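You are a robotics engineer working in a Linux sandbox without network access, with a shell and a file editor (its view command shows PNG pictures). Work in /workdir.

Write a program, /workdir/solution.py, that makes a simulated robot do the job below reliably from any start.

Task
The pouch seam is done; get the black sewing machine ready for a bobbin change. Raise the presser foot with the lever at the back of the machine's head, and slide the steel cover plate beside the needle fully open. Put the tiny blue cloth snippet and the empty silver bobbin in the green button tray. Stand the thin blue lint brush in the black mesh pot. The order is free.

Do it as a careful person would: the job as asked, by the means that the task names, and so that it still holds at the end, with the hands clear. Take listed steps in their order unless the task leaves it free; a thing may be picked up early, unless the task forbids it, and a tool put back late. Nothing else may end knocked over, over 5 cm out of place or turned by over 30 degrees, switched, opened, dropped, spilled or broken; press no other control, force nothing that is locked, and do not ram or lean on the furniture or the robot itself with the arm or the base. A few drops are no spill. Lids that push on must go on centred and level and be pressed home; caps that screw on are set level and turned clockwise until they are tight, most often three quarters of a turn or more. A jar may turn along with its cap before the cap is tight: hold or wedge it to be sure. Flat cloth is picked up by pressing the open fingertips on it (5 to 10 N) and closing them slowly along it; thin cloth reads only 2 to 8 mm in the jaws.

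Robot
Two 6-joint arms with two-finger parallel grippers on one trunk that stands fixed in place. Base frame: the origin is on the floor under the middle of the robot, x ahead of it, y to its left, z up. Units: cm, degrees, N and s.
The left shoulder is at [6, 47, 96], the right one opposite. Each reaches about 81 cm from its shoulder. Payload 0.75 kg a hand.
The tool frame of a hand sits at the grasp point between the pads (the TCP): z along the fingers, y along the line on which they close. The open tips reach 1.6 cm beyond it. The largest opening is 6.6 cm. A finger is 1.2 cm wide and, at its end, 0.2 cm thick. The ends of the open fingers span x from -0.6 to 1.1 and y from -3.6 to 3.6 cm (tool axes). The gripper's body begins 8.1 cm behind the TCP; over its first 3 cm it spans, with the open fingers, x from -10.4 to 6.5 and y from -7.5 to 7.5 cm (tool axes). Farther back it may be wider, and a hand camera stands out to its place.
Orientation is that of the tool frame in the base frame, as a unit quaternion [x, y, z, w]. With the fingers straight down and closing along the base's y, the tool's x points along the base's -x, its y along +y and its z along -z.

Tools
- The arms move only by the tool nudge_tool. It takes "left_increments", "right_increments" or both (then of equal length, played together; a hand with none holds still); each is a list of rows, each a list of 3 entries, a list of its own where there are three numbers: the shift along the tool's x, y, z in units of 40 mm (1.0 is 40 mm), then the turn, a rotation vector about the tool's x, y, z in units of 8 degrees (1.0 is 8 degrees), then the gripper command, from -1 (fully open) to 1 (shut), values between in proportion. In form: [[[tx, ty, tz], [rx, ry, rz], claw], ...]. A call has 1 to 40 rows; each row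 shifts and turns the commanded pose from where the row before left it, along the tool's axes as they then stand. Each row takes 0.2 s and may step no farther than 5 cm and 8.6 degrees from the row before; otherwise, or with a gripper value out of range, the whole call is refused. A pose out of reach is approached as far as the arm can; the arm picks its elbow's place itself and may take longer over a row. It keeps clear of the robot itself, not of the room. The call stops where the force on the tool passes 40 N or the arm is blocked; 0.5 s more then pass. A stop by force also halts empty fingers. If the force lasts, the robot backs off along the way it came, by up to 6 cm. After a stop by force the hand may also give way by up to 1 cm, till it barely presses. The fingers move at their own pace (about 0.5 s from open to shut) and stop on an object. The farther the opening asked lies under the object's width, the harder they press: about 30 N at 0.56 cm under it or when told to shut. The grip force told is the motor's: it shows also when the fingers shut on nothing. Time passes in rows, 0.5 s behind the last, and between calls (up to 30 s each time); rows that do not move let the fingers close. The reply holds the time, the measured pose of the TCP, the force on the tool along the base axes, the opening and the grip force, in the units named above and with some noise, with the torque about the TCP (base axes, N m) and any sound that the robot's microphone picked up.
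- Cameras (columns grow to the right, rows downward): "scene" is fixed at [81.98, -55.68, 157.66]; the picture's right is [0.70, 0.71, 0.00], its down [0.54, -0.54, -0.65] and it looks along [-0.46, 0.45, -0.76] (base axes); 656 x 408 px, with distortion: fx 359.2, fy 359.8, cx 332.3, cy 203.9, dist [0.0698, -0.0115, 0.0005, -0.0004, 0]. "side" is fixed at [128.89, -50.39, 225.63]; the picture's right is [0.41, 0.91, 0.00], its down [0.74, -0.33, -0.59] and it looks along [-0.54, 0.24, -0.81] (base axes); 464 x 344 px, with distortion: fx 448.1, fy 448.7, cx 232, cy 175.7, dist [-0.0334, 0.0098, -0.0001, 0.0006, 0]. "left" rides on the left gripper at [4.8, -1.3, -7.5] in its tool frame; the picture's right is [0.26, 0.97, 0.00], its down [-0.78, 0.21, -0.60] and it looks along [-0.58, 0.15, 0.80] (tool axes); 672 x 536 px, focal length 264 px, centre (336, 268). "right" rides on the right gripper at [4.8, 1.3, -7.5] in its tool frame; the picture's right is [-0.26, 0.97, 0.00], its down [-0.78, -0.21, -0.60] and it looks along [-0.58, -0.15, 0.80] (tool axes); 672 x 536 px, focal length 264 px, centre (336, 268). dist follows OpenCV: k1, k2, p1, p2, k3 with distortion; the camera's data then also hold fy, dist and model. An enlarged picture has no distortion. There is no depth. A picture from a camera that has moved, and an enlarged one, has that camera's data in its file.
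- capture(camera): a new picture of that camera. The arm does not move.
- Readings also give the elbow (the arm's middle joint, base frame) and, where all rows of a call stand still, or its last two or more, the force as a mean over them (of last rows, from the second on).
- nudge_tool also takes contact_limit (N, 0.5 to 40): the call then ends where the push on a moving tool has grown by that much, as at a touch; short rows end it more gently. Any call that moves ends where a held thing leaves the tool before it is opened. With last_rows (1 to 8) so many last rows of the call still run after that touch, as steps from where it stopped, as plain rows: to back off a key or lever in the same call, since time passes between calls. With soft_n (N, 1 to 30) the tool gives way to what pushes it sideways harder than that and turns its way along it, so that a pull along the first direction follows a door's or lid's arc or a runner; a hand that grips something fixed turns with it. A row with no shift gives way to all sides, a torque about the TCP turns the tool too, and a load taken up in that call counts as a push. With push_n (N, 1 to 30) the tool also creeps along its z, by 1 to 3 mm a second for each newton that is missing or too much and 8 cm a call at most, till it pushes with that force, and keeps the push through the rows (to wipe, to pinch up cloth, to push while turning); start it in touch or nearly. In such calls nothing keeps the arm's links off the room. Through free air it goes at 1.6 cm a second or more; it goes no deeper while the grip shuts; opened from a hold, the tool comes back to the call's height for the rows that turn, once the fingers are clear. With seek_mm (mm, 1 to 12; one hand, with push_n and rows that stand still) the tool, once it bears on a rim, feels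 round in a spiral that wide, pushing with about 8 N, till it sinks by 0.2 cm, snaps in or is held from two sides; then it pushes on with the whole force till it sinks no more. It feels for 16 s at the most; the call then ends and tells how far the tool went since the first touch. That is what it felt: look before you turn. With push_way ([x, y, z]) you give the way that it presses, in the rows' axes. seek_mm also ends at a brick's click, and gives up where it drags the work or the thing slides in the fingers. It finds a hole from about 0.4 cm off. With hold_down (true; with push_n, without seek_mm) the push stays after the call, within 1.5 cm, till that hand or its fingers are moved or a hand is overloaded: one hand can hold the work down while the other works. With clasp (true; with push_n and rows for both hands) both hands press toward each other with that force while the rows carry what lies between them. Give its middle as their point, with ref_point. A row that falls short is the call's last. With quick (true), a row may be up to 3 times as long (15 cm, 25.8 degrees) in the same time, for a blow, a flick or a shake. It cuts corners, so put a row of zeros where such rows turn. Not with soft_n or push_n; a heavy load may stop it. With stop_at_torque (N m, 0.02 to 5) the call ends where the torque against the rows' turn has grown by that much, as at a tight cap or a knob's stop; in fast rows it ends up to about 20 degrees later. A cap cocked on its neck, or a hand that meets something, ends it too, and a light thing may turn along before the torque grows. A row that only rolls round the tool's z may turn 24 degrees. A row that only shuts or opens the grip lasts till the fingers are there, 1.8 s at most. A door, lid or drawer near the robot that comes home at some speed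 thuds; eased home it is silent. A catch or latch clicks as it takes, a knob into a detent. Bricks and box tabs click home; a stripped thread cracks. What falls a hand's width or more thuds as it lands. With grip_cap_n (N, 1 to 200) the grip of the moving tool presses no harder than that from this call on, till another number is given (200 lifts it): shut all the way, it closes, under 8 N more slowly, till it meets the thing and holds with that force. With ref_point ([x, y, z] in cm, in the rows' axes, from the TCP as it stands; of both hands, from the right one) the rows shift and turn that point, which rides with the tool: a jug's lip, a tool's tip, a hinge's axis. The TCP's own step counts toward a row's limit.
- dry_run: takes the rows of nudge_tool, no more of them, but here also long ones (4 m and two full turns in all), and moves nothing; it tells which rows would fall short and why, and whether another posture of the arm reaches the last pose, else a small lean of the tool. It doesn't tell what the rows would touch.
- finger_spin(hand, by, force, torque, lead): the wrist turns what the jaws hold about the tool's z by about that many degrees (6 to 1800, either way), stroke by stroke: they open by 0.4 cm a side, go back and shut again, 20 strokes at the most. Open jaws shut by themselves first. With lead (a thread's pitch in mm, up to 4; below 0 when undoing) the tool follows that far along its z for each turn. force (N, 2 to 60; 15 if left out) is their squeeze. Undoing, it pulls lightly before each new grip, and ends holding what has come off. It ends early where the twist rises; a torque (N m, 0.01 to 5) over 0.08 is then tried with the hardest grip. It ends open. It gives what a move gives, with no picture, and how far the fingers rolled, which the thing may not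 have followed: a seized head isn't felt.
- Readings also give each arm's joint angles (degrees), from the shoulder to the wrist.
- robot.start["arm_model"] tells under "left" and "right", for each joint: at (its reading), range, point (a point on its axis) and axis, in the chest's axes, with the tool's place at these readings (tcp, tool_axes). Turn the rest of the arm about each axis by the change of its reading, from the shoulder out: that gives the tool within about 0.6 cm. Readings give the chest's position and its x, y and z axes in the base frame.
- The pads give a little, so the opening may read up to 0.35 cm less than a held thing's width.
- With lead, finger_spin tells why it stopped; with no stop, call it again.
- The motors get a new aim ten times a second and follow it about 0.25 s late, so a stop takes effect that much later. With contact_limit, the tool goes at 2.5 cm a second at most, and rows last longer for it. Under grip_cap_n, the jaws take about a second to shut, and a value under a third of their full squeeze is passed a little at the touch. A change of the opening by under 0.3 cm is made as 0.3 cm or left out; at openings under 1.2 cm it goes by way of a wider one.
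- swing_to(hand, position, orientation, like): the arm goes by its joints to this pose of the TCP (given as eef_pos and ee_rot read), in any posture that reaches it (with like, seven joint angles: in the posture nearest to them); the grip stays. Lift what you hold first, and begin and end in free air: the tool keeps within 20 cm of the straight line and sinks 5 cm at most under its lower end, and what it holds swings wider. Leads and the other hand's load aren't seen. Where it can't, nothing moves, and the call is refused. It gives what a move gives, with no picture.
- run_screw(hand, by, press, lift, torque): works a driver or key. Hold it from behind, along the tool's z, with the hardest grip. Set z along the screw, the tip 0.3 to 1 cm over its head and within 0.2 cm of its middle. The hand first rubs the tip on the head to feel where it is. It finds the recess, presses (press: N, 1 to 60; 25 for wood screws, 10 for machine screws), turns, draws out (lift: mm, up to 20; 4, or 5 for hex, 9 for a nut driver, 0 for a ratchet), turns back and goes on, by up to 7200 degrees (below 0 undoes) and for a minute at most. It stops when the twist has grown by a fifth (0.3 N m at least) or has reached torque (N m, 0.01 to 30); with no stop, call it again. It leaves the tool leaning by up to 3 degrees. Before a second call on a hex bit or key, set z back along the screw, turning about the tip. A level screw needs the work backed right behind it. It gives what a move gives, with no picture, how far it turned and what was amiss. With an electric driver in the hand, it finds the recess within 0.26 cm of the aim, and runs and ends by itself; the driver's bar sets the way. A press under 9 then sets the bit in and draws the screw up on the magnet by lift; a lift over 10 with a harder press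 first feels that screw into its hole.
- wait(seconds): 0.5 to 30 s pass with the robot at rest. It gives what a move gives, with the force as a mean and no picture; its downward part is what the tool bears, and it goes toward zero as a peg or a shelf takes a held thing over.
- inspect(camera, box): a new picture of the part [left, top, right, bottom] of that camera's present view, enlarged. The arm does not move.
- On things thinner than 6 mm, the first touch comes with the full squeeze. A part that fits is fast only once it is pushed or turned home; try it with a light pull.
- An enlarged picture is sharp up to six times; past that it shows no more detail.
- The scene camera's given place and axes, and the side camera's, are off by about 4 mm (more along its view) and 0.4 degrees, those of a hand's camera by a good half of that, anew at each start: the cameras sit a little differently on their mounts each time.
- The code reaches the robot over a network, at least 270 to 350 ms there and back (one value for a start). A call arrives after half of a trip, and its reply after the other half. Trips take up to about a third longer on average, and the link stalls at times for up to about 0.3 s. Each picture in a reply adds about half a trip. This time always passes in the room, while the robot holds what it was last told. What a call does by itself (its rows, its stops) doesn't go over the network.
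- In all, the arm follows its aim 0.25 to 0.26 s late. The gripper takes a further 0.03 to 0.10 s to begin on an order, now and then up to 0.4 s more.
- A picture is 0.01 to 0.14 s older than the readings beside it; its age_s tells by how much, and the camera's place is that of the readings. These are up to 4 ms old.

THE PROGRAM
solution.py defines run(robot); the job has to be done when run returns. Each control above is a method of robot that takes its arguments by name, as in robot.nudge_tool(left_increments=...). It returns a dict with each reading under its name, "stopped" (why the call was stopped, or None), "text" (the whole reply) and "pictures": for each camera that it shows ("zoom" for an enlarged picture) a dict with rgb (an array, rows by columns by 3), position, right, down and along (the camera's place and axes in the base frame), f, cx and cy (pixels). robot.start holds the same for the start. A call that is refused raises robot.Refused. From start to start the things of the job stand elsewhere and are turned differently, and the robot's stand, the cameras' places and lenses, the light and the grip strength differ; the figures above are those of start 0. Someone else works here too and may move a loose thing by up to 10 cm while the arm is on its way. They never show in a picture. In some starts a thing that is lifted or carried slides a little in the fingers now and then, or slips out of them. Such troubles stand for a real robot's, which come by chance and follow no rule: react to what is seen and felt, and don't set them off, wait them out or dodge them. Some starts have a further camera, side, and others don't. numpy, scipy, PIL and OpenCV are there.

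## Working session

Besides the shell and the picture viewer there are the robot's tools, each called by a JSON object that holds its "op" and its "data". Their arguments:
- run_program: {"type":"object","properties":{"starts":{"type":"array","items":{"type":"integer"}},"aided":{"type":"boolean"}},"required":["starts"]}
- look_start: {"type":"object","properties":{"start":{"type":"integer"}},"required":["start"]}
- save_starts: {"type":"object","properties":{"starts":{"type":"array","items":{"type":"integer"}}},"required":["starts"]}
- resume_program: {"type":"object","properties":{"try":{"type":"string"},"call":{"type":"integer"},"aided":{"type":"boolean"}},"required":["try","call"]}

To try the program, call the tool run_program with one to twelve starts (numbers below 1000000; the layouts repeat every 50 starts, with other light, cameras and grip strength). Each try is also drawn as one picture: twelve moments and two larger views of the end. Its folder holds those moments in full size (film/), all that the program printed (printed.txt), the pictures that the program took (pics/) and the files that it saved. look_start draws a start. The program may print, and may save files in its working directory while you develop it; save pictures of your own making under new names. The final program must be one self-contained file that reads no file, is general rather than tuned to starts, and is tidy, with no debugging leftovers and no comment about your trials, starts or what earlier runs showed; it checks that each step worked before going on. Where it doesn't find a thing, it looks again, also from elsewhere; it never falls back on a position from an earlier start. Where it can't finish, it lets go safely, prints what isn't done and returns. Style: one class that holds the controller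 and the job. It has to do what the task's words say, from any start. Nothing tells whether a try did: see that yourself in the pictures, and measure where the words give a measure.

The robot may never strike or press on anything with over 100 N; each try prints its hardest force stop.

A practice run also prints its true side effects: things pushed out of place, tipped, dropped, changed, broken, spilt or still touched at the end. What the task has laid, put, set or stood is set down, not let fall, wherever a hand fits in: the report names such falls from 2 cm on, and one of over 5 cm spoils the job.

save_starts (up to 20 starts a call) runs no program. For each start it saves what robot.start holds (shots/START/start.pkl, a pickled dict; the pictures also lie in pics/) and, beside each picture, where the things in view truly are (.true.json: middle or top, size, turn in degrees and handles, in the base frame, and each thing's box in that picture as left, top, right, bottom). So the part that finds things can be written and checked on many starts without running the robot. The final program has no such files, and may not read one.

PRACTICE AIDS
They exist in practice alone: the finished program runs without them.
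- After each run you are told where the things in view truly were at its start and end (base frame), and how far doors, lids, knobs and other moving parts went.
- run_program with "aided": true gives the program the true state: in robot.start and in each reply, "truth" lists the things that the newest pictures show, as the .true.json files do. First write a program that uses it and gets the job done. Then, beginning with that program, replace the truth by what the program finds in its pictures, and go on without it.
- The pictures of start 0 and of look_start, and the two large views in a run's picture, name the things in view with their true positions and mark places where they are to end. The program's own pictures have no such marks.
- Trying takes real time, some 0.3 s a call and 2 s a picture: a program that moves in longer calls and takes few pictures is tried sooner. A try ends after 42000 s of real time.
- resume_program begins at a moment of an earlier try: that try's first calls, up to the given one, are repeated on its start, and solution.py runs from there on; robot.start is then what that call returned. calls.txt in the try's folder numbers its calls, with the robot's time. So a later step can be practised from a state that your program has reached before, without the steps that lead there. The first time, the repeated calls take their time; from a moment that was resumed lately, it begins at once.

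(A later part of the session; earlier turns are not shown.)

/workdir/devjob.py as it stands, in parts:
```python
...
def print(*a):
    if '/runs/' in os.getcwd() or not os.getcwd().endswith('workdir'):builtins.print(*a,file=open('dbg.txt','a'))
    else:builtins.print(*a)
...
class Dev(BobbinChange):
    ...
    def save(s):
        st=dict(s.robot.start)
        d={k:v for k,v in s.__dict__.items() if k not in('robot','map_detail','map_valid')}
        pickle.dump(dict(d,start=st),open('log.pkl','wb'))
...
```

View /workdir/v/a.png

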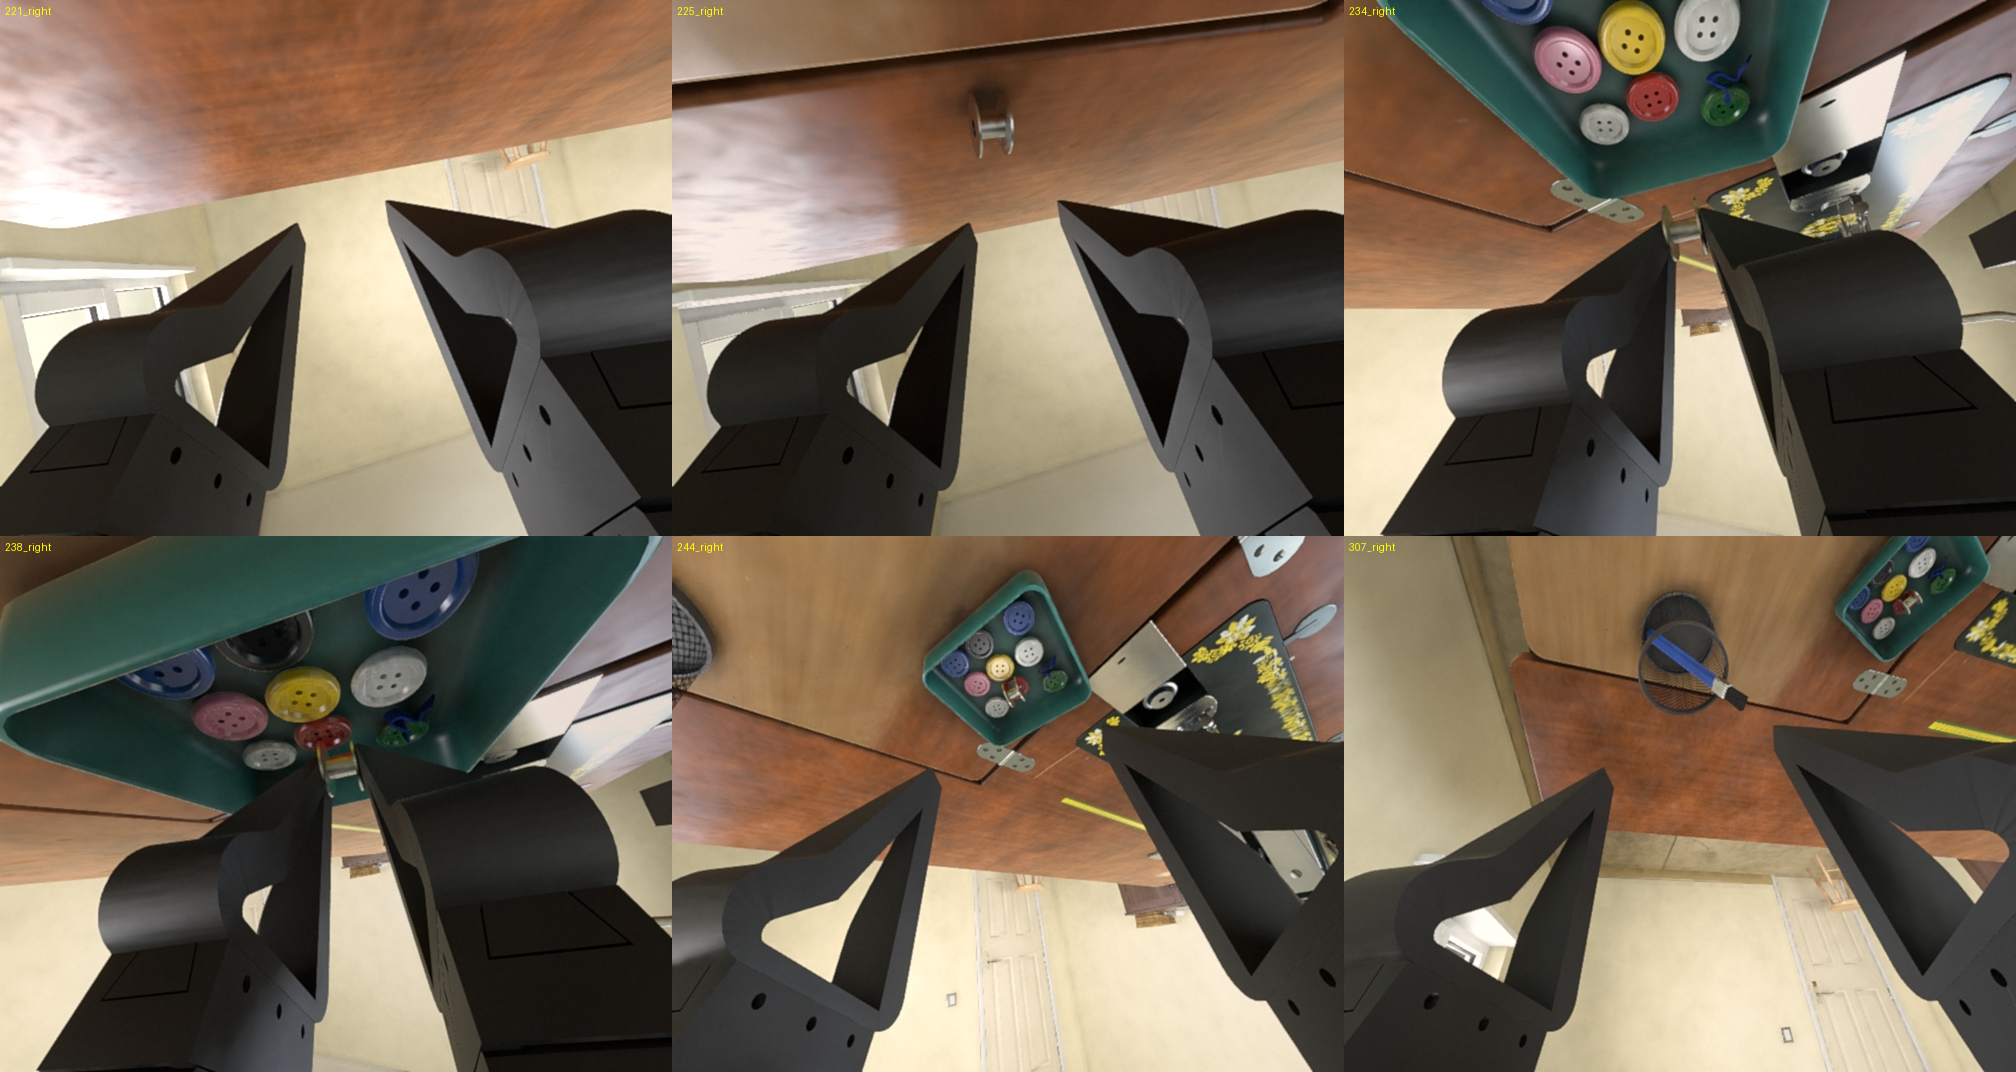

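```bash
cd /workdir && python - <<'E'
from PIL import Image, ImageDraw
names=['194_right','197_right','202_right','216_right','218_right','224_zoom']
W=Image.new('RGB',(672*3,536*2))
for i,n in enumerate(names):
    im=Image.open(f'runs/038_start32/pics/{n}.png').convert('RGB'); ImageDraw.Draw(im).text((5,5),n,fill='yellow'); W.paste(im,(672*(i%3),536*(i//3)))
W.save('v/a.png')
E
sed -n 175,225p runs/038_start32/calls.txt | cut -c1-200; ls runs/038_start32; cat src/c_find.py | sed -n 150,310p
```

```text
175 389.7 s nudge_tool
176 391.4 s nudge_tool
177 392.4 s nudge_tool
178 394.4 s nudge_tool
179 395.6 s nudge_tool
180 395.9 s capture
181 400.2 s nudge_tool
182 400.6 s capture
183 406.0 s nudge_tool
184 406.3 s inspect
185 407.7 s capture
186 410.3 s nudge_tool
187 411.6 s nudge_tool
188 411.9 s inspect
189 413.1 s capture
190 415.2 s nudge_tool
191 416.6 s nudge_tool
192 417.9 s nudge_tool
193 419.9 s nudge_tool
194 421.9 s nudge_tool
195 427.0 s nudge_tool
196 427.4 s inspect
197 428.4 s capture
198 431.0 s nudge_tool
199 432.0 s nudge_tool
200 432.3 s inspect
201 433.4 s capture
202 435.4 s nudge_tool
203 437.2 s nudge_tool
204 438.8 s nudge_tool
205 441.6 s nudge_tool
206 442.0 s capture
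207 448.4 s nudge_tool
208 451.1 s nudge_tool
209 451.4 s inspect
210 452.1 s inspect
211 452.6 s inspect
212 453.2 s inspect
213 453.8 s inspect
214 454.3 s inspect
215 454.9 s inspect
216 459.6 s nudge_tool
217 459.9 s capture
218 464.5 s nudge_tool
219 465.7 s nudge_tool
220 466.1 s capture
221 470.3 s nudge_tool
222 470.7 s capture
223 475.4 s nudge_tool
224 475.8 s capture
225 480.4 s nudge_tool
calls.txt
film
film.png
pics
printed.txt
solution.py
                if not self.shows(view, [*places[2], TOP + 0.7]):
                    likeness = -0.5
                ends.append(SimpleNamespace(place=handle.place + (BRUSH_LENGTH - HANDLE_LENGTH) / 2 * way, yaw=yaw,
                                            score=likeness))
            if abs(ends[0].score - ends[1].score) > 0.6:
                return max(ends, key=lambda end: end.score)
        return None

    def on_wood(self, view, place, radius):
        """Whether a view shows the table's top round a place."""
        red, green, blue = self.ring(view, place, radius, TOP).T
        whole = self.shows(view, [[place[0] + x, place[1] + y, TOP] for x in (-1.5, 1.5) for y in (-1.5, 1.5)])
        return whole and ((red - blue > 0.08) & (red > green)).mean() > 0.45

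    def see_snippet(self, view, grid):
        blue = self.footprint(view, grid, self.blueness(view.rgb), 0.2)
        if "brush" in self.things:
            half = np.array([[1, 1], [1, -1], [-1, -1], [-1, 1]]) * [BRUSH_LENGTH / 2 + 0.4, 0.95]
            corners = self.carry(self.frame(self.things["brush"]), np.c_[half, np.zeros(4)])[:, :2]
            cv2.fillConvexPoly(blue, np.rint((corners - grid.low) / grid.cell)[:, ::-1].astype(np.int32), 0)
        for patch in self.patches(blue, grid):
            if (patch.length < 4.2 and patch.breadth > 0.45 and 0.4 < patch.area < 3.6
                    and not self.inside(patch.place, "tray", TRAY_SIDE / 2) and self.on_wood(view, patch.place, 2.2)
                    and not self.behind_pot(view, patch.place)):
                return patch
        return None

    def behind_pot(self, view, place):
        """Whether the brush that stands in the pot may be what a view shows at a place."""
        if not self.pot_filled:
            return False
        ray = np.linspace([*place, TOP], view.pose[:3, 3], 200)
        ray = ray[ray[:, 2] < POT_FLOOR + BRUSH_LENGTH]
        reach = np.maximum(POT_RADIUS, 0.6 * (ray[:, 2] - TOP))
        return bool((np.linalg.norm(ray[:, :2] - self.things["pot"].place, axis=1) < reach).any())

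    def flanges(self, view, grid, height, least):
        """Places of discs with a hole in the middle, as big as a bobbin's."""
        field = self.edges(view, grid, height)
        score = np.minimum(self.outline_fit(field, grid, self.circle(BOBBIN_RADIUS)),
                           self.outline_fit(field, grid, self.circle(0.28)))
        return self.peaks(score, grid, least, 3.4)

    def see_bobbins(self, view, grid):
        """Bobbins on the table, each with the share of its side that shows thread; None if seen from straight above."""
        found = []
        for place, score in self.flanges(view, grid, TOP + BOBBIN_HEIGHT, 0.58):
            if self.inside(place, "tray", TRAY_SIDE / 2) or self.inside(place - [0, 15], "machine", [13, 19]):
                continue
            way = view.pose[:3, 3] - [*place, TOP]
            red, green, blue = self.colours(view, [
                [*(place + 0.8 * self.turn("z", self.heading(way) + aside)[:2, 0]), TOP + height]
                for aside in range(-50, 51, 10) for height in (0.2, 0.35, 0.5, 0.65)]).T
            thread = ((red - green > 0.25) & (blue - green > 0.05)).mean()
            slanted = np.hypot(*way[:2]) > 0.4 * way[2]
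            found.append(SimpleNamespace(place=place, yaw=0.0, score=score,
                                         thread=thread if slanted or thread > 0.2 else None))
        return found

    def see_tipped_bobbin(self, view, grid):
        """A bobbin on its side: a small clump of edges, grey in places, with bare wood all round."""
        edges = np.abs(self.edges(view, grid, TOP + BOBBIN_RADIUS)).astype(np.float32)
        offsets = np.hypot(*np.mgrid[-26:27, -26:27]) * grid.cell
        inner, outer = offsets < 1.2, (offsets > 1.9) & (offsets < 2.6)
        score = cv2.filter2D(edges, -1, inner / inner.sum() - 2 * outer / outer.sum(), borderType=cv2.BORDER_CONSTANT)
        wood = self.footprint(view, grid, self.woodiness(view.rgb), 0.5).astype(np.float32)
        score *= cv2.filter2D(wood, -1, outer / outer.sum(), borderType=cv2.BORDER_CONSTANT) > 0.93
        for place, _ in self.peaks(score, grid, 0.4, 4):
            red, _, blue = np.vstack([self.ring(view, place, radius, TOP + BOBBIN_RADIUS) for radius in (0.2, 0.6)]).T
            taken = any(self.inside(place, name, 2.5) for name in ("pot", "wound bobbin", "snippet"))
            at_machine = self.inside(place - [0, 15], "machine", [15, 25])
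            if (np.abs(red - blue) < 0.3).mean() > 0.2 and not (taken or at_machine):
                return SimpleNamespace(place=place, yaw=0.0)
        return None

    def in_tray(self, name):
        """Whether the newest view of the tray shows the bobbin, or blue cloth that an earlier one lacks."""
        if name in self.things or name not in self.tray_before:
            return False
        tray, before = self.things["tray"], self.tray_before[name]
        grid, old_grid = (self.make_grid(seen.place - 7, seen.place + 7, 0.1) for seen in (tray, before))
        if name == "bobbin":
            places = [place for height in (0.6, 1.2)
                      for place, _ in self.flanges(tray.view, grid, BUTTON_TOP + height, 0.55)]
        else:
            blue, old = (self.footprint(view, cells, self.blueness(view.rgb), BUTTON_TOP - TOP)[:140, :140]
                         for view, cells in ((tray.view, grid), (before.view, old_grid)))
            new = blue > cv2.dilate(old, np.ones((7, 7)))
            places = [patch.place for patch in self.patches(new, grid) if patch.area > 0.2]
        return any(self.inside(place, "tray", TRAY_SIDE / 2 - 0.4) for place in places)

    def in_pot(self, views):
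        """Whether the views agree on a blue handle that rises from the pot's floor to its rim."""
        square = itertools.product(np.arange(-3.6, 3.7, 0.4), repeat=2)
        disc = np.array([cell for cell in square if math.hypot(*cell) < 3.7])
        rise = np.linspace(0.1, 0.95, 10)[:, None, None, None]
        places = self.things["pot"].place + (1 - rise) * disc[:, None] + rise * disc[None]
        lines = np.concatenate([places, np.broadcast_to(POT_FLOOR + rise * 8.5, places[..., :1].shape)], axis=-1)
        shares = []
        for view in views:
            slack = int(view.lens[0, 0] / np.linalg.norm(view.pose[:3, 3] - lines[5, 0, 0])) | 1
            blue = cv2.dilate(self.blueness(view.rgb).astype(np.uint8), np.ones((slack, slack)))
            pixels = self.project(view, lines).reshape(len(rise) * len(disc), -1, 2).astype(np.float32)
            shares.append(cv2.remap(blue, pixels, None, cv2.INTER_NEAREST).reshape(len(rise), -1).mean(axis=0))
        self.debug("in pot", [share.max() for share in shares], np.min(shares, axis=0).max())
        return np.min(shares, axis=0).max() >= 0.6

    def note(self, view):
        """Takes in the loose things that a view shows, and gives their names."""
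        if view is None:
            return set()
        front = self.things["machine"].place[1] + 9
        grid, seen = self.make_grid(WORK_AREA[0], [WORK_AREA[1, 0], front], 0.1), set()

        def record(name, thing):
            if thing is None:
                return
            thing.view, known = view, self.things.get(name)
            distant = view.read is not None and np.linalg.norm(view.pose[:3, 3] - [*thing.place, TOP]) > 38
            clear = name != "tray" or (thing.score > CLEAR_FIT and not distant)
            same = known is not None and np.linalg.norm(thing.place - known.place) < 1.2
            if known is None or (clear and (view.read is not None or not same)):
                self.things[name] = thing
            if known is None or clear or same:
                seen.add(name)

        record("tray", self.see_tray(view, grid))
        record("pot", self.see_pot(view, grid))
        if self.held is not None:
            return seen
        record("brush", self.see_brush(view, grid))
        record("snippet", self.see_snippet(view, grid))
        bobbins = self.see_bobbins(view, grid)
        for bobbin in bobbins:
            if (bobbin.thread or 0) > 0.2:
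                record("wound bobbin", bobbin)
                if self.inside(bobbin.place, "bobbin", 1.3):
                    del self.things["bobbin"]
        empty = [bobbin for bobbin in bobbins
                 if (bobbin.thread or 0) <= 0.2 and not self.inside(bobbin.place, "wound bobbin", 1.3)]
        if not empty and "bobbin" in self.tray_before:
            record("bobbin", self.see_tipped_bobbin(view, grid))
        record("bobbin", min(empty, default=None, key=lambda bobbin: (
            not self.inside(bobbin.place, "bobbin", 1.3), bobbin.thread is None)))
        return seen
```

View /workdir/v/a.png

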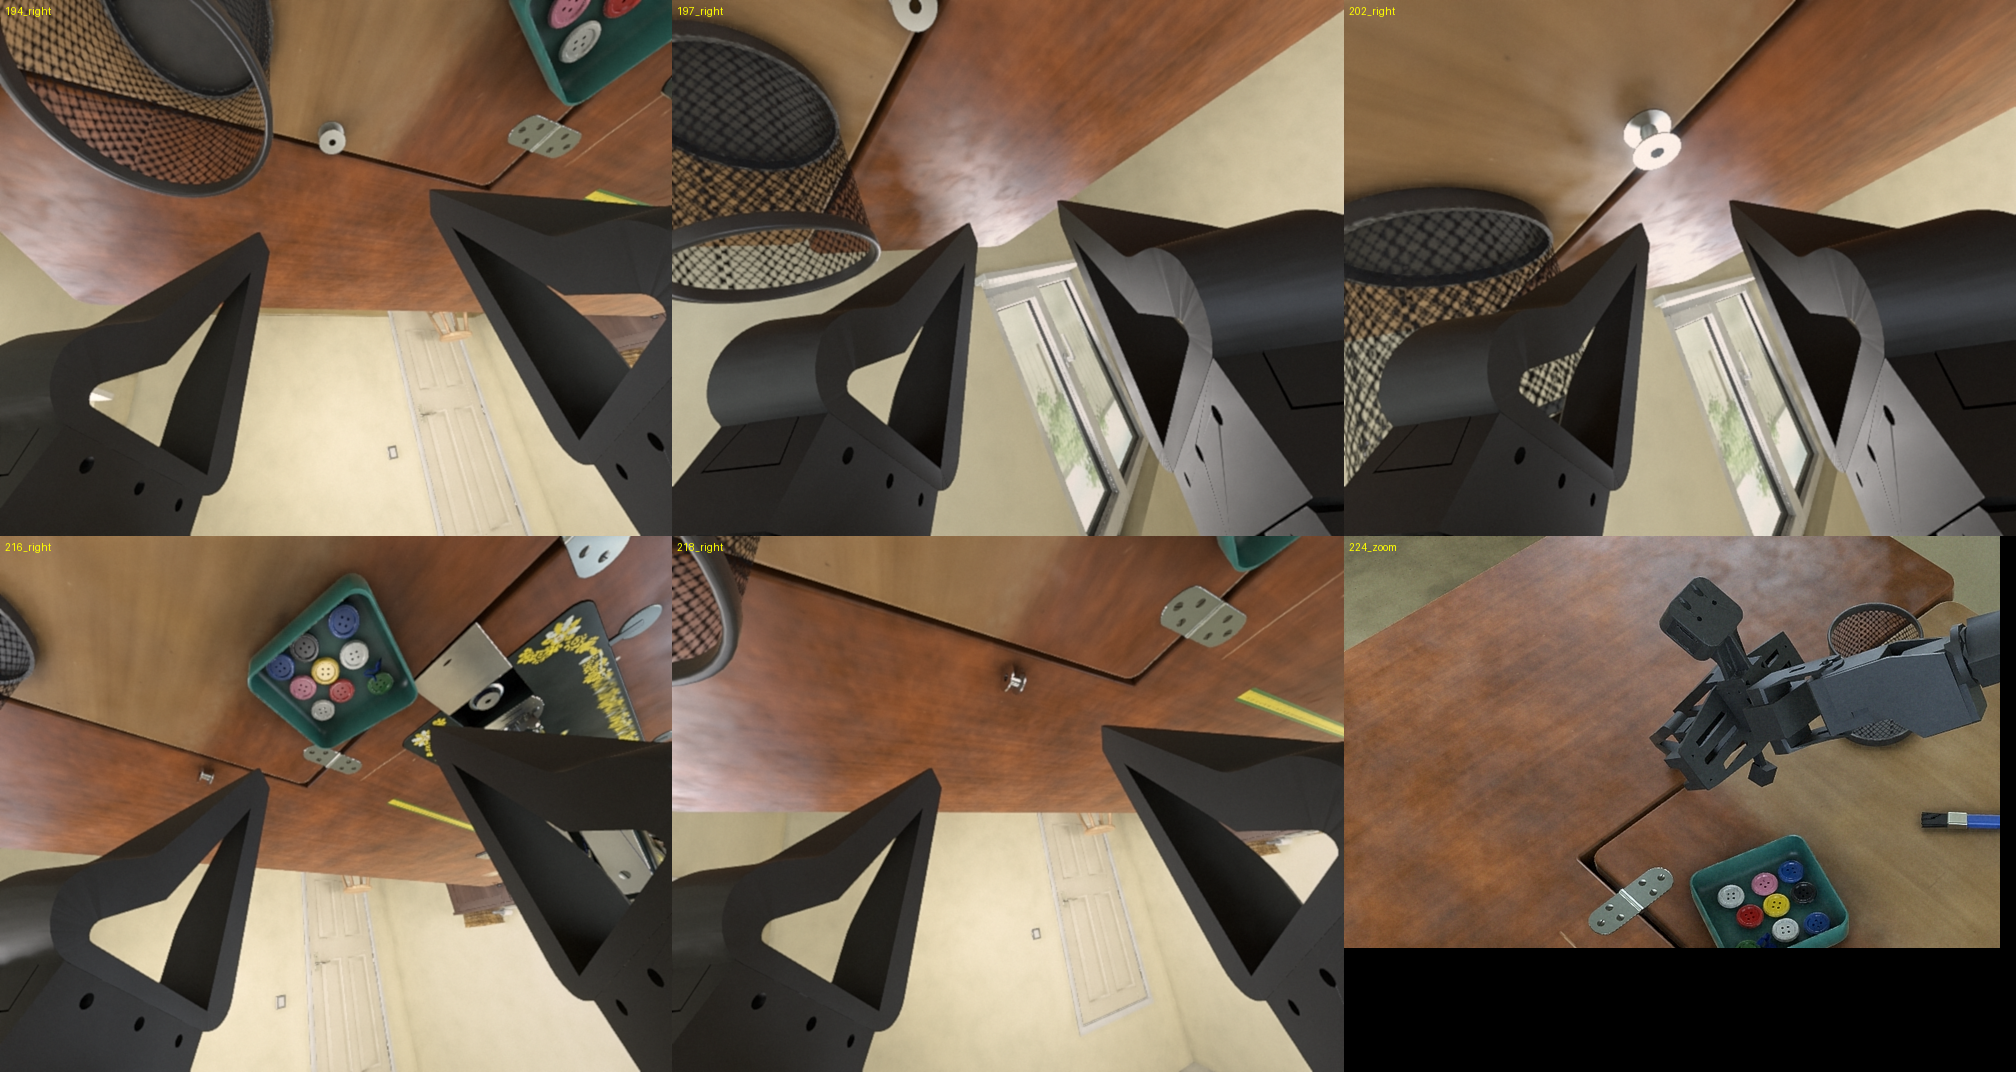

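```bash
cd /workdir && sed -n 160,181p runs/038_start32/calls.txt | tr '\n' ';'; echo; ls runs/038_start37/pics | grep png | tr '\n' ' '; echo; ls runs/038_start37/film; cat devsol.py; cat td.py; cat src/a_core.py | sed -n 195,270p
```

```text
160 359.9 s capture;161 367.4 s nudge_tool;162 367.7 s inspect;163 368.9 s capture;164 371.0 s nudge_tool;165 372.4 s nudge_tool;166 372.8 s inspect;167 373.9 s capture;168 375.9 s nudge_tool;169 377.3 s nudge_tool;170 378.6 s nudge_tool;171 380.5 s nudge_tool;172 382.3 s nudge_tool;173 386.3 s nudge_tool;174 387.6 s nudge_tool;175 389.7 s nudge_tool;176 391.4 s nudge_tool;177 392.4 s nudge_tool;178 394.4 s nudge_tool;179 395.6 s nudge_tool;180 395.9 s capture;181 400.2 s nudge_tool;
000_left.png 000_right.png 000_scene.png 000_side.png 004_zoom.png 005_zoom.png 006_zoom.png 008_zoom.png 009_zoom.png 010_zoom.png 011_zoom.png 012_zoom.png 013_zoom.png 017_left.png 020_left.png 023_left.png 026_left.png 028_left.png 031_left.png 034_left.png 039_right.png 042_right.png 045_right.png 048_right.png 051_right.png 054_right.png 057_right.png 115_left.png 123_right.png 126_right.png 129_zoom.png 130_right.png 132_zoom.png 133_right.png 140_right.png 147_zoom.png 148_right.png 150_zoom.png 151_right.png 160_right.png 162_right.png 164_right.png 167_zoom.png 168_right.png 170_zoom.png 171_right.png 179_zoom.png 180_right.png 182_zoom.png 183_right.png 188_right.png 191_right.png 193_right.png 195_zoom.png 196_right.png 198_zoom.png 200_right.png 208_zoom.png 209_right.png 212_zoom.png 213_right.png 219_right.png 223_zoom.png 224_zoom.png 225_zoom.png 226_zoom.png 227_zoom.png 228_zoom.png 229_zoom.png 230_zoom.png 231_zoom.png 232_zoom.png 
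00_0s.png
01_22s.png
02_52s.png
03_75s.png
04_104s.png
05_129s.png
06_160s.png
07_197s.png
08_252s.png
09_298s.png
10_371s.png
11_418s.png
import sys
sys.path.insert(0,'/workdir')
from devjob import *
def run(robot):
    j=Dev(robot)
    try:
        j.work()
    finally:
        j.save()
from devjob import *
import json,glob
RUNS=['005_start3','005_start8','006_start1','006_start5','006_start6','006_start10','006_start18']
def truth(s):
    T={}
    for f in glob.glob(f'/workdir/shots/{s}/pics/*.true.json'):
        for t in json.load(open(f))['things']: T[t['name']]=t
    return T
def get(r):
    j=load(r);vs=[v for v in j.log if v.tag in('mosaic','cal')]
    for v in vs:
        if v.read is not None:v.pose=j.camera_pose(j.arms[v.camera],v.read)
    return j,vs,truth(int(r.split('start')[1]))

    def swing(self, arm, *poses):
        """Moves through poses on the map, evenly in the joints."""
        here, postures = self.joints(arm, self.read_pose(arm)), []
        for goal in (self.motor_joints(arm, pose) for pose in poses):
            way = np.linalg.norm(self.links(arm, goal)[2][:3, 3] - self.links(arm, here)[2][:3, 3])
            count = max(1, math.ceil(np.abs(goal - here).max() / 6), math.ceil(way / 3))
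            postures += list(np.linspace(here, goal, count + 1)[1:])
            here = goal
        return self.follow(arm, postures)

    def jaws(self, arm, *openings, **options):
        """Takes the fingers through these openings, a row for each, and gives the width that they end at."""
        arm.opening = openings[-1]
        self.send(arm, [[[0, 0, 0], [0, 0, 0], self.claw(opening)] for opening in openings], **options)
        return self.width(arm)
```

View /workdir/runs/038_start37/film.png

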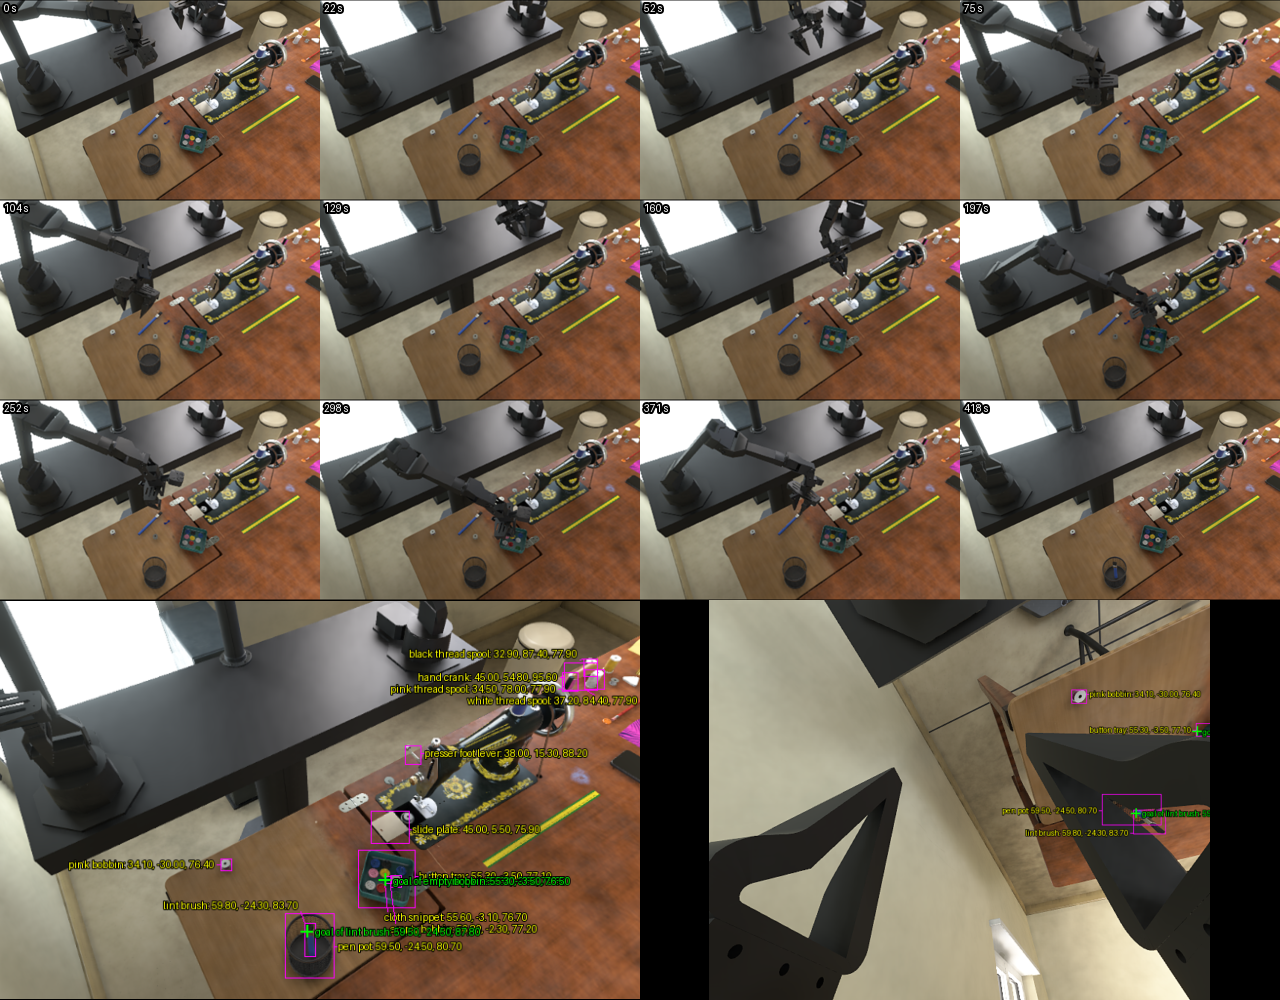

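```bash
cd /workdir && cp devsol.py solution.py && cat devjob.py && cat tl.py
```

```text
import sys,pickle,time,copy
from job import *
import builtins,os
def print(*a):
    if '/runs/' in os.getcwd() or not os.getcwd().endswith('workdir'):builtins.print(*a,file=open('dbg.txt','a'))
    else:builtins.print(*a)
np.set_printoptions(precision=2,suppress=True,linewidth=200)
class Tap:
    def __init__(s,robot,j):s._r=robot;s._j=j
    def __getattr__(s,n):
        f=getattr(s._r,n)
        if n not in('capture','inspect'):return f
        def g(**k):
            r=f(**k);s._j.truth=r.get('truth');return r
        return g
class Dev(BobbinChange):
    def __init__(s,robot):
        s.log=[];s.moves=[];s.tag='';s.truth=None;super().__init__(Tap(robot,s))
    def shoot(s,camera,box=None):
        v=super().shoot(camera,box);v.tag=s.tag;v.truth=s.truth;v.held=s.held and s.held.name;v.reading={k:x for k,x in s.reading.items() if k not in('pictures','text','truth')}
        if s.tag!='tile':s.log.append(v)
        return v
    def mosaic(s,*a,**k):
        t=s.tag;s.tag='tile';v=super().mosaic(*a,**k);s.tag=t;v.tag='mosaic';v.truth=s.truth;v.held=None;v.reading={k:x for k,x in s.reading.items() if k not in('pictures','text','truth')};s.log.append(v);return v
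    def align_finely(s,*a):
        c,sh=super().align_finely(*a);s.share=sh;return c,sh
    def locate(s,v):
        t=time.time();arm=s.arms[v.camera];a=s.true_pose(arm,v.read);ok=super().locate(v);b=s.true_pose(arm,v.read)
        if not ok or (len(arm.fixes)>5 and np.linalg.norm(b[:3,3]-a[:3,3])>.25):print('  locate',v.camera,len(arm.fixes),ok,round(s.share,2),'moved',b[:3,3]-a[:3,3],round(np.degrees(Rotation.from_matrix(a[:3,:3].T@b[:3,:3]).magnitude()),2))
        return ok
    def send(s,arm,rows,**k):
        slim=lambda:{k:x for k,x in s.reading.items() if k not in('pictures','text','truth','arm_model')}
        r0=slim();ok=super().send(arm,rows,**k);s.moves.append((arm.name,rows,k,r0,slim(),s.tag))
        if not ok:print('  STOP',s.reading['stopped'][:150])
        return ok
    def say(s,arm,t=''):
        l=s.reading;h=arm.name;print(t,'t',l['clock'],'p',s.where(arm)[:3,3],'F',l[h+'_force'],'w',l[h+'_gripper_width'],l[h+'_finger_force'],'q',np.delete(np.round(l[h+'_joint angles']),2),l.get('sound',''))
    def debug(s,*a):
        print(*[np.round(x,2) if isinstance(x,(float,np.floating)) else x for x in a])
    def zoom_at(s,camera,P,z):
        v=s.plain_view(camera);u=s.project(v,np.array(P,float));size=np.array(v.rgb.shape[1::-1]);t=size/z
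        c=np.clip(u-t/2,0,size-t);return s.shoot(camera,[*c,*(c+t)])
    def save(s):
        st=dict(s.robot.start)
        d={k:v for k,v in s.__dict__.items() if k not in('robot','map_detail','map_valid')}
        pickle.dump(dict(d,start=st),open('log.pkl','wb'))
def load(run):
    d=pickle.load(open(f'/workdir/runs/{run}/log.pkl','rb'));j=Dev(SimpleNamespace(start=d['start']));j.__dict__.update(d);return j
class Resumed:
    def __init__(s,robot,start):s._r=robot;s.start=start
    def __getattr__(s,n):return getattr(s._r,n)
def resume(run,robot):
    j=load(run);j.robot=Tap(Resumed(robot,j.robot.start),j);j.reading=robot.start
    m=next(v for v in j.log if v.tag=='mosaic');j.map_detail,j.map_valid=j.grain(m,j.grid)
    j.log=[];j.moves=[];j.tray_spots=[];j.pot_filled=False;j.things={'machine':j.things['machine']};j.note(m)
    return j
def true(j,name):
    return [(t['centre'],t.get('lies_open')) for t in j.truth or [] if t['name']==name]
"""truth timeline: tl.py run name"""
from td import *
j=load(sys.argv[1]);last=None
for i,v in enumerate(j.log):
    for t in getattr(v,'truth',0) or []:
        if sys.argv[2] in t['name'] and t['name'] in('cloth snippet','empty bobbin','lint brush','pen pot','button tray'):
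            k=(t['centre'],t.get('lies_open'),t.get('tilt'))
            if k!=last:print(i,v.camera,v.reading['clock'],*k,v.held,'w',v.reading['right_gripper_width'])
            last=k
```

{"op": "run_program", "data": {"starts": [32,35], "aided": true}}

```text
start 32: the program ran to its end; ended at 469 s after 223 calls; force stops 0; side effects: none; picture: runs/039_start32/film.png
truly, at the start (base frame, cm): presser foot lever middle [34.9, 20.3, 83.9], turned to -0.0 degrees (shut 0.0, open 80.0); slide plate middle [40.0, 15.6, 75.9], slid to 0.0 (shut 0.0, open 5.2); cloth snippet middle [37.2, -2.9, 76.0], its own corners [[37.8, -3.7, 75.8], [37.5, -1.6, 75.8], [36.7, -1.5, 76.0], [36.8, -4.0, 76.2]], 100% lying open; button tray middle [44.2, 1.0, 77.1], turned 74.0 degrees; empty bobbin middle [59.7, -11.5, 76.4], turned -68.0 degrees; lint brush middle [37.9, -19.6, 76.2], turned 42.0 degrees; pen pot middle [55.0, -20.9, 80.7], turned 20.0 degrees; foot pressure screw middle [38.2, 20.4, 95.6], turned to 0.0 degrees (shut -180.0, open 180.0); thread take-up lever middle [40.0, 18.7, 92.0], slid to -0.0 (shut -3.5, open 1.2); needle bar middle [39.6, 20.1, 86.5], slid to 0.77 (shut -0.3, open 2.9); thread tension dial middle [38.1, 17.8, 86.1], turned to 0.0 degrees (shut -120.0, open 120.0); presser foot middle [38.4, 20.0, 81.6], slid to -0.0 (shut 0.0, open 1.0); navy thread spool middle [40.0, 41.8, 96.8], turned 90.0 degrees; bobbin winder lever middle [36.9, 46.2, 95.4], turned to 0.0 degrees (shut 0.0, open 50.0); winder spindle middle [41.2, 45.8, 95.0], turned to 0.0 degrees (shut 0.0, open 360.0); button middle [40.8, -1.0, 76.4], turned -69.0 degrees
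truly, at the end (base frame, cm): presser foot lever middle [33.0, 20.3, 88.2], turned to 80.0 degrees (shut 0.0, open 80.0); slide plate middle [40.0, 10.4, 75.9], slid to 5.18 (shut 0.0, open 5.2); cloth snippet middle [46.0, 1.3, 77.1], its own corners [[45.5, 1.3, 76.7], [45.6, 1.1, 77.0], [46.4, 0.8, 76.7], [46.4, 2.0, 76.6]], 63% lying open; button tray middle [45.5, 0.6, 77.1], turned 75.0 degrees; empty bobbin middle [45.9, 2.9, 77.2], turned 53.0 degrees; lint brush middle [55.0, -19.8, 82.6], turned 93.0 degrees; pen pot middle [55.0, -20.9, 80.7], turned 20.0 degrees; hand crank middle [40.0, 59.8, 95.6], turned to -0.0 degrees (shut 0.0, open 360.0); bobbin winder lever middle [36.9, 46.2, 95.4], turned to 0.0 degrees (shut 0.0, open 50.0); pink thread spool middle [29.5, 83.0, 77.9], turned 90.0 degrees; hand wheel middle [40.0, 51.9, 90.3], turned to -0.0 degrees (shut 0.0, open 360.0); pink bobbin middle [34.0, -29.0, 76.4], turned 90.0 degrees; winder spindle middle [41.2, 45.8, 95.0], turned to 0.0 degrees (shut 0.0, open 360.0); black thread spool middle [27.9, 92.4, 77.9], turned 90.0 degrees; white thread spool middle [32.2, 89.4, 77.9], turned 90.0 degrees; navy thread spool middle [40.0, 41.8, 96.8], turned 90.0 degrees
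truly, parts that move: presser foot lever turns from 0 (shut) to 80 (open) degrees: -0 at the start, -0 to 80 on the way, 80 at the end; slide plate slides from 0 (shut) to 52 (open) mm: 0 at the start, 0 to 52 on the way, 51.8 at the end; foot pressure screw turns from -180 (shut) to 180 (open) degrees: 0 at the start, 0 to 0 on the way, 0 at the end; thread take-up lever slides from -35 (shut) to 12 (open) mm: -0 at the start, -0 to -0 on the way, -0 at the end; needle bar slides from -3 (shut) to 29 (open) mm: 7.7 at the start, 7.7 to 7.7 on the way, 7.7 at the end; thread tension dial turns from -120 (shut) to 120 (open) degrees: 0 at the start, 0 to 0 on the way, 0 at the end; presser foot slides from 0 (shut) to 10 (open) mm: -0 at the start, -0 to 8.3 on the way, 8.3 at the end; bobbin winder lever turns from 0 (shut) to 50 (open) degrees: 0 at the start, 0 to 0 on the way, 0 at the end
All done.

start 35: the program ran to its end; ended at 429 s after 203 calls; force stops 0; side effects: none; picture: runs/039_start35/film.png
truly, at the start (base frame, cm): presser foot lever middle [39.9, 15.3, 83.9], turned to -0.0 degrees (shut 0.0, open 80.0); slide plate middle [45.0, 10.6, 75.9], slid to 0.0 (shut 0.0, open 5.2); cloth snippet middle [42.2, -7.9, 76.0], its own corners [[42.8, -8.7, 75.8], [42.5, -6.6, 75.8], [41.7, -6.5, 76.0], [41.8, -9.0, 76.2]], 100% lying open; button tray middle [56.0, -5.1, 77.1], turned 40.0 degrees; empty bobbin middle [51.0, -25.9, 76.4], turned 17.0 degrees; lint brush middle [36.8, -17.0, 76.2], turned 159.0 degrees; pen pot middle [50.7, -37.1, 80.7], turned -32.0 degrees; foot pressure screw middle [43.2, 15.4, 95.6], turned to 0.0 degrees (shut -180.0, open 180.0); thread take-up lever middle [45.0, 13.7, 92.0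], slid to -0.0 (shut -3.5, open 1.2); thread tension dial middle [43.1, 12.8, 86.1], turned to 0.0 degrees (shut -120.0, open 120.0); needle bar middle [44.6, 15.1, 86.5], slid to 0.77 (shut -0.3, open 2.9); presser foot middle [43.4, 15.0, 81.6], slid to -0.0 (shut 0.0, open 1.0); navy thread spool middle [45.0, 36.8, 96.8], turned 90.0 degrees; pink bobbin middle [39.0, -34.9, 76.4], turned 90.0 degrees; table leaf middle [47.9, -20.1, 74.9], turned to -0.0 degrees (shut 0.0, open 119.0); bobbin winder lever middle [41.9, 41.2, 95.4], turned to 0.0 degrees (shut 0.0, open 50.0)
truly, at the end (base frame, cm): presser foot lever middle [38.0, 15.3, 88.2], turned to 80.0 degrees (shut 0.0, open 80.0); slide plate middle [45.0, 5.4, 75.9], slid to 5.18 (shut 0.0, open 5.2); cloth snippet middle [56.3, -4.8, 77.0], its own corners [[56.7, -4.5, 77.1], [56.4, -4.3, 76.6], [55.7, -4.7, 76.3], [56.4, -5.4, 76.6]], 54% lying open; button tray middle [56.0, -5.1, 77.1], turned 40.0 degrees; empty bobbin middle [57.7, -3.9, 77.2], turned 112.0 degrees; lint brush middle [51.2, -37.2, 83.7], turned -167.0 degrees; pen pot middle [50.7, -37.1, 80.7], turned -32.0 degrees; pink bobbin middle [39.0, -34.9, 76.4], turned 90.0 degrees; hand crank middle [45.0, 54.8, 95.6], turned to -0.0 degrees (shut 0.0, open 360.0); black thread spool middle [32.9, 87.4, 77.9], turned 90.0 degrees; white thread spool middle [37.2, 84.4, 77.9], turned 90.0 degrees; bobbin winder lever middle [41.9, 41.2, 95.4], turned to 0.0 degrees (shut 0.0, open 50.0)
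truly, parts that move: presser foot lever turns from 0 (shut) to 80 (open) degrees: -0 at the start, -0 to 80 on the way, 80 at the end; slide plate slides from 0 (shut) to 52 (open) mm: 0 at the start, 0 to 52 on the way, 51.8 at the end; foot pressure screw turns from -180 (shut) to 180 (open) degrees: 0 at the start, 0 to 0 on the way, 0 at the end; thread take-up lever slides from -35 (shut) to 12 (open) mm: -0 at the start, -0 to -0 on the way, -0 at the end; thread tension dial turns from -120 (shut) to 120 (open) degrees: 0 at the start, 0 to 0 on the way, 0 at the end; needle bar slides from -3 (shut) to 29 (open) mm: 7.7 at the start, 7.7 to 7.7 on the way, 7.7 at the end; presser foot slides from 0 (shut) to 10 (open) mm: -0 at the start, -0 to 8.3 on the way, 8.3 at the end; table leaf turns from 0 (shut) to 119 (open) degrees: -0 at the start, -0 to -0 on the way, -0 at the end
All done.
```

```bash
cd /workdir && cp final_v2.py solution.py && sed -n '/== snippet/,/== bobbin/p' runs/039_start32/dbg.txt | cut -c1-200; python tl.py 039_start32 bobbin; echo; sed -n '1,/== plate/p' runs/039_start35/dbg.txt | cut -c1-200
```

```text
== snippet True 345.9
grip bobbin [-0.69  0.21 -0.69] 5.87 0.84 [ 59.6 -11.6]
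at [ 58.85 -11.46  77.86] t 371.9 p [ 58.96 -11.5   77.94] F [-19.8, -18.2, 6.5] w 3.4 0.4 q [ 45.  62.  53. -51.  55. 109.] 
shut t 373.6 p [ 59.07 -11.38  77.97] F [-17.1, -17.9, 5.4] w 1.81 33.1 q [ 45.  63.  52. -51.  56. 109.] 
lifted t 376.8 p [ 58.73 -11.35  80.75] F [-0.1, 1.5, -7.1] w 1.81 32.9 q [ 45.  58.  55. -49.  56. 106.] 
spot tray 4.36 1.34 [45.33  0.4 ]
over True False t 384.9 p [45.88  1.83 83.02] F [17.2, 15.5, -6.3] w 1.81 33.3 q [ 45.  44.  75.  38.  29. -53.] 
down t 391.2 p [45.73  1.91 78.66] F [7.4, 6.0, 1.5] w 1.81 33.4 q [ 45.  49.  75.  44.  26. -60.] 
excess [-0.01  0.42 -0.14 -1.26 -0.03  1.14]
eased t 394.6 p [45.7   2.   78.71] F [1.9, 3.0, 0.0] w 1.81 32.7 q [ 45.  49.  75.  45.  26. -61.] 
== bobbin True 400.4
0 scene 10.6 [59.7, -11.5, 76.4] None 0 None w 6.59
39 scene 384.9 [46.1, 2.7, 81.6] None 6 bobbin w 1.81
41 scene 391.2 [45.9, 2.7, 77.2] None 6 bobbin w 1.81
43 right 400.4 [45.9, 2.9, 77.2] None 8 None w 6.59

{'machine': (array([44. , 11.6]), -1), 'tray': (array([55.19, -4.35]), 39), 'pot': (array([ 49.7, -36.5]), 0), 'brush': (array([ 35.77, -16.19]), 159), 'snippet': (array([41.3, -7. ]), 90), 'wound bob
lever 11.18 23.38
lever 22.46 25.51
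lever 34.57 24.99
lever 45.66 25.9
lever 55.66 18.27
lever 72.75 14.74
lever 77.71 15.75
lever 79.92 20.64
lever 79.95 25.5
eased t 151.1 p [34.93 16.32 89.33] F [-0.4, 6.5, -8.4] w 1.18 24.2 q [ 66.  17. 121. -78.  49. 129.] 
let go t 152.4 p [34.99 16.2  89.45] F [2.2, -1.6, -6.2] w 2.96 0.0 q [ 66.  17. 121. -78.  49. 130.] 
eased t 160.5 p [35.27 16.32 89.3 ] F [-2.9, 9.7, 2.9] w 1.16 24.0 q [ 66.  17. 121. -81.  50. 132.] 
let go t 161.7 p [35.39 16.22 89.3 ] F [0.0, -1.7, 3.2] w 2.96 0.0 q [ 66.  18. 121. -81.  50. 132.] 
== foot True 163.1
stroke right 2.57 6.2 12
press [45.02  8.71 77.23] t 192.2 p [45.24  9.22 77.7 ] F [-15.0, -16.6, 14.9] w 0.0 16.3 q [49. 60. 56. 32. 27. 48.] 
drag [45.    2.73 77.39] t 201.1 p [44.92  2.83 77.84] F [10.9, 16.6, 15.5] w 0.0 16.5 q [46. 53. 66. 24. 34. 52.] 
off t 202.5 p [44.73  2.   77.85] F [12.8, 17.2, 11.8] w 0.0 16.7 q [46. 52. 68. 23. 35. 52.] 
plate 2.32 5.36
== plate True 227.4
```

```bash
cd /workdir && cat > probe.py <<'E'
def run(robot):
    print({k: v for k, v in robot.start.items() if k.startswith('right') or k in ('clock', 'stopped', 'sound')})
    r = robot.capture(camera="right")
    print([(t['name'], t['centre'], t.get('tilt')) for t in r.get('truth') or [] if 'bobbin' in t['name']])
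E
cp probe.py solution.py
```

```text
(no output)
```

{"op": "resume_program", "data": {"try": "038_start32", "call": 172, "aided": true}}

```text
start 32: the program ran to its end; ended at 383 s after 1 calls; force stops 0; side effects: empty bobbin is still touched; picture: runs/040_start32/film.png
truly, at the start (base frame, cm): presser foot lever middle [34.9, 20.3, 83.9], turned to -0.0 degrees (shut 0.0, open 80.0); slide plate middle [40.0, 15.6, 75.9], slid to 0.0 (shut 0.0, open 5.2); cloth snippet middle [37.2, -2.9, 76.0], its own corners [[37.8, -3.7, 75.8], [37.5, -1.6, 75.8], [36.7, -1.5, 76.0], [36.8, -4.0, 76.2]], 100% lying open; button tray middle [44.2, 1.0, 77.1], turned 74.0 degrees; empty bobbin middle [59.7, -11.5, 76.4], turned -68.0 degrees; lint brush middle [37.9, -19.6, 76.2], turned 42.0 degrees; pen pot middle [55.0, -20.9, 80.7], turned 20.0 degrees; foot pressure screw middle [38.2, 20.4, 95.6], turned to 0.0 degrees (shut -180.0, open 180.0); thread take-up lever middle [40.0, 18.7, 92.0], slid to -0.0 (shut -3.5, open 1.2); needle bar middle [39.6, 20.1, 86.5], slid to 0.77 (shut -0.3, open 2.9); thread tension dial middle [38.1, 17.8, 86.1], turned to 0.0 degrees (shut -120.0, open 120.0); presser foot middle [38.4, 20.0, 81.6], slid to -0.0 (shut 0.0, open 1.0); navy thread spool middle [40.0, 41.8, 96.8], turned 90.0 degrees; bobbin winder lever middle [36.9, 46.2, 95.4], turned to 0.0 degrees (shut 0.0, open 50.0); winder spindle middle [41.2, 45.8, 95.0], turned to 0.0 degrees (shut 0.0, open 360.0); button middle [40.8, -1.0, 76.4], turned -69.0 degrees
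truly, at the end (base frame, cm): presser foot lever middle [33.0, 20.3, 88.2], turned to 80.0 degrees (shut 0.0, open 80.0); slide plate middle [40.0, 10.4, 75.9], slid to 5.18 (shut 0.0, open 5.2); cloth snippet middle [43.6, 3.0, 76.7], its own corners [[43.4, 3.5, 76.4], [43.8, 3.5, 76.6], [43.8, 3.3, 77.5], [42.7, 2.7, 76.9]], 68% lying open; button tray middle [45.6, 0.8, 77.1], turned 71.0 degrees; empty bobbin middle [59.6, -11.7, 81.6], turned -57.0 degrees; lint brush middle [37.9, -19.6, 76.2], turned 42.0 degrees; pen pot middle [55.0, -20.9, 80.7], turned 20.0 degrees; button middle [47.3, -3.1, 76.4], turned 66.0 degrees; button middle [48.0, -0.8, 76.4], turned 103.0 degrees; button middle [45.1, -2.3, 76.4], turned 177.0 degrees; button middle [49.0, 1.9, 76.4], turned 140.0 degrees; table leaf middle [42.9, -15.1, 74.9], turned to -0.0 degrees (shut 0.0, open 119.0); button middle [45.8, 0.0, 76.4], turned -146.0 degrees; button middle [46.5, 2.2, 76.4], turned -109.0 degrees; button middle [42.1, -1.0, 76.4], turned -72.0 degrees; button middle [43.5, 1.1, 76.4], turned -35.0 degrees
truly, parts that move: presser foot lever turns from 0 (shut) to 80 (open) degrees: -0 at the start, -0 to 80 on the way, 80 at the end; slide plate slides from 0 (shut) to 52 (open) mm: 0 at the start, 0 to 52 on the way, 51.8 at the end; foot pressure screw turns from -180 (shut) to 180 (open) degrees: 0 at the start, 0 to 0 on the way, 0 at the end; thread take-up lever slides from -35 (shut) to 12 (open) mm: -0 at the start, -0 to -0 on the way, -0 at the end; needle bar slides from -3 (shut) to 29 (open) mm: 7.7 at the start, 7.7 to 7.7 on the way, 7.7 at the end; thread tension dial turns from -120 (shut) to 120 (open) degrees: 0 at the start, 0 to 0 on the way, 0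 at the end; presser foot slides from 0 (shut) to 10 (open) mm: -0 at the start, -0 to 8.3 on the way, 8.3 at the end; bobbin winder lever turns from 0 (shut) to 50 (open) degrees: 0 at the start, 0 to 0 on the way, 0 at the end
{'stopped': None, 'clock': 382.3, 'right_eef_pos': [58.95, -12.43, 83.01], 'right_ee_rot': [0.289, 0.88, -0.021, 0.376], 'right_force': [-1.2, -2.4, -8.4], 'right_wrist_torque': [0.19, -0.18, 0.32], 'right_gripper_width': 1.81, 'right_finger_force': 32.9, 'right_joint angles': [44.7, 56.0, 0.0, 54.5, -48.1, 58.9, 103.1], 'right_elbow': [26.0, -27.2, 107.8], "right joints allow a turn about the tool's z of": [70.0, -270.0]}
[('empty bobbin', [59.6, -11.7, 81.6], 6)]
```

```bash
cd /workdir && cp final_v2.py solution.py && d=$(ls -d runs/040*) && echo $d && cat $d/printed.txt && ls $d/pics | tail -4
```

```text
runs/040_start32
{'stopped': None, 'clock': 382.3, 'right_eef_pos': [58.95, -12.43, 83.01], 'right_ee_rot': [0.289, 0.88, -0.021, 0.376], 'right_force': [-1.2, -2.4, -8.4], 'right_wrist_torque': [0.19, -0.18, 0.32], 'right_gripper_width': 1.81, 'right_finger_force': 32.9, 'right_joint angles': [44.7, 56.0, 0.0, 54.5, -48.1, 58.9, 103.1], 'right_elbow': [26.0, -27.2, 107.8], "right joints allow a turn about the tool's z of": [70.0, -270.0]}
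[('empty bobbin', [59.6, -11.7, 81.6], 6)]
209_right.json
209_right.png
```

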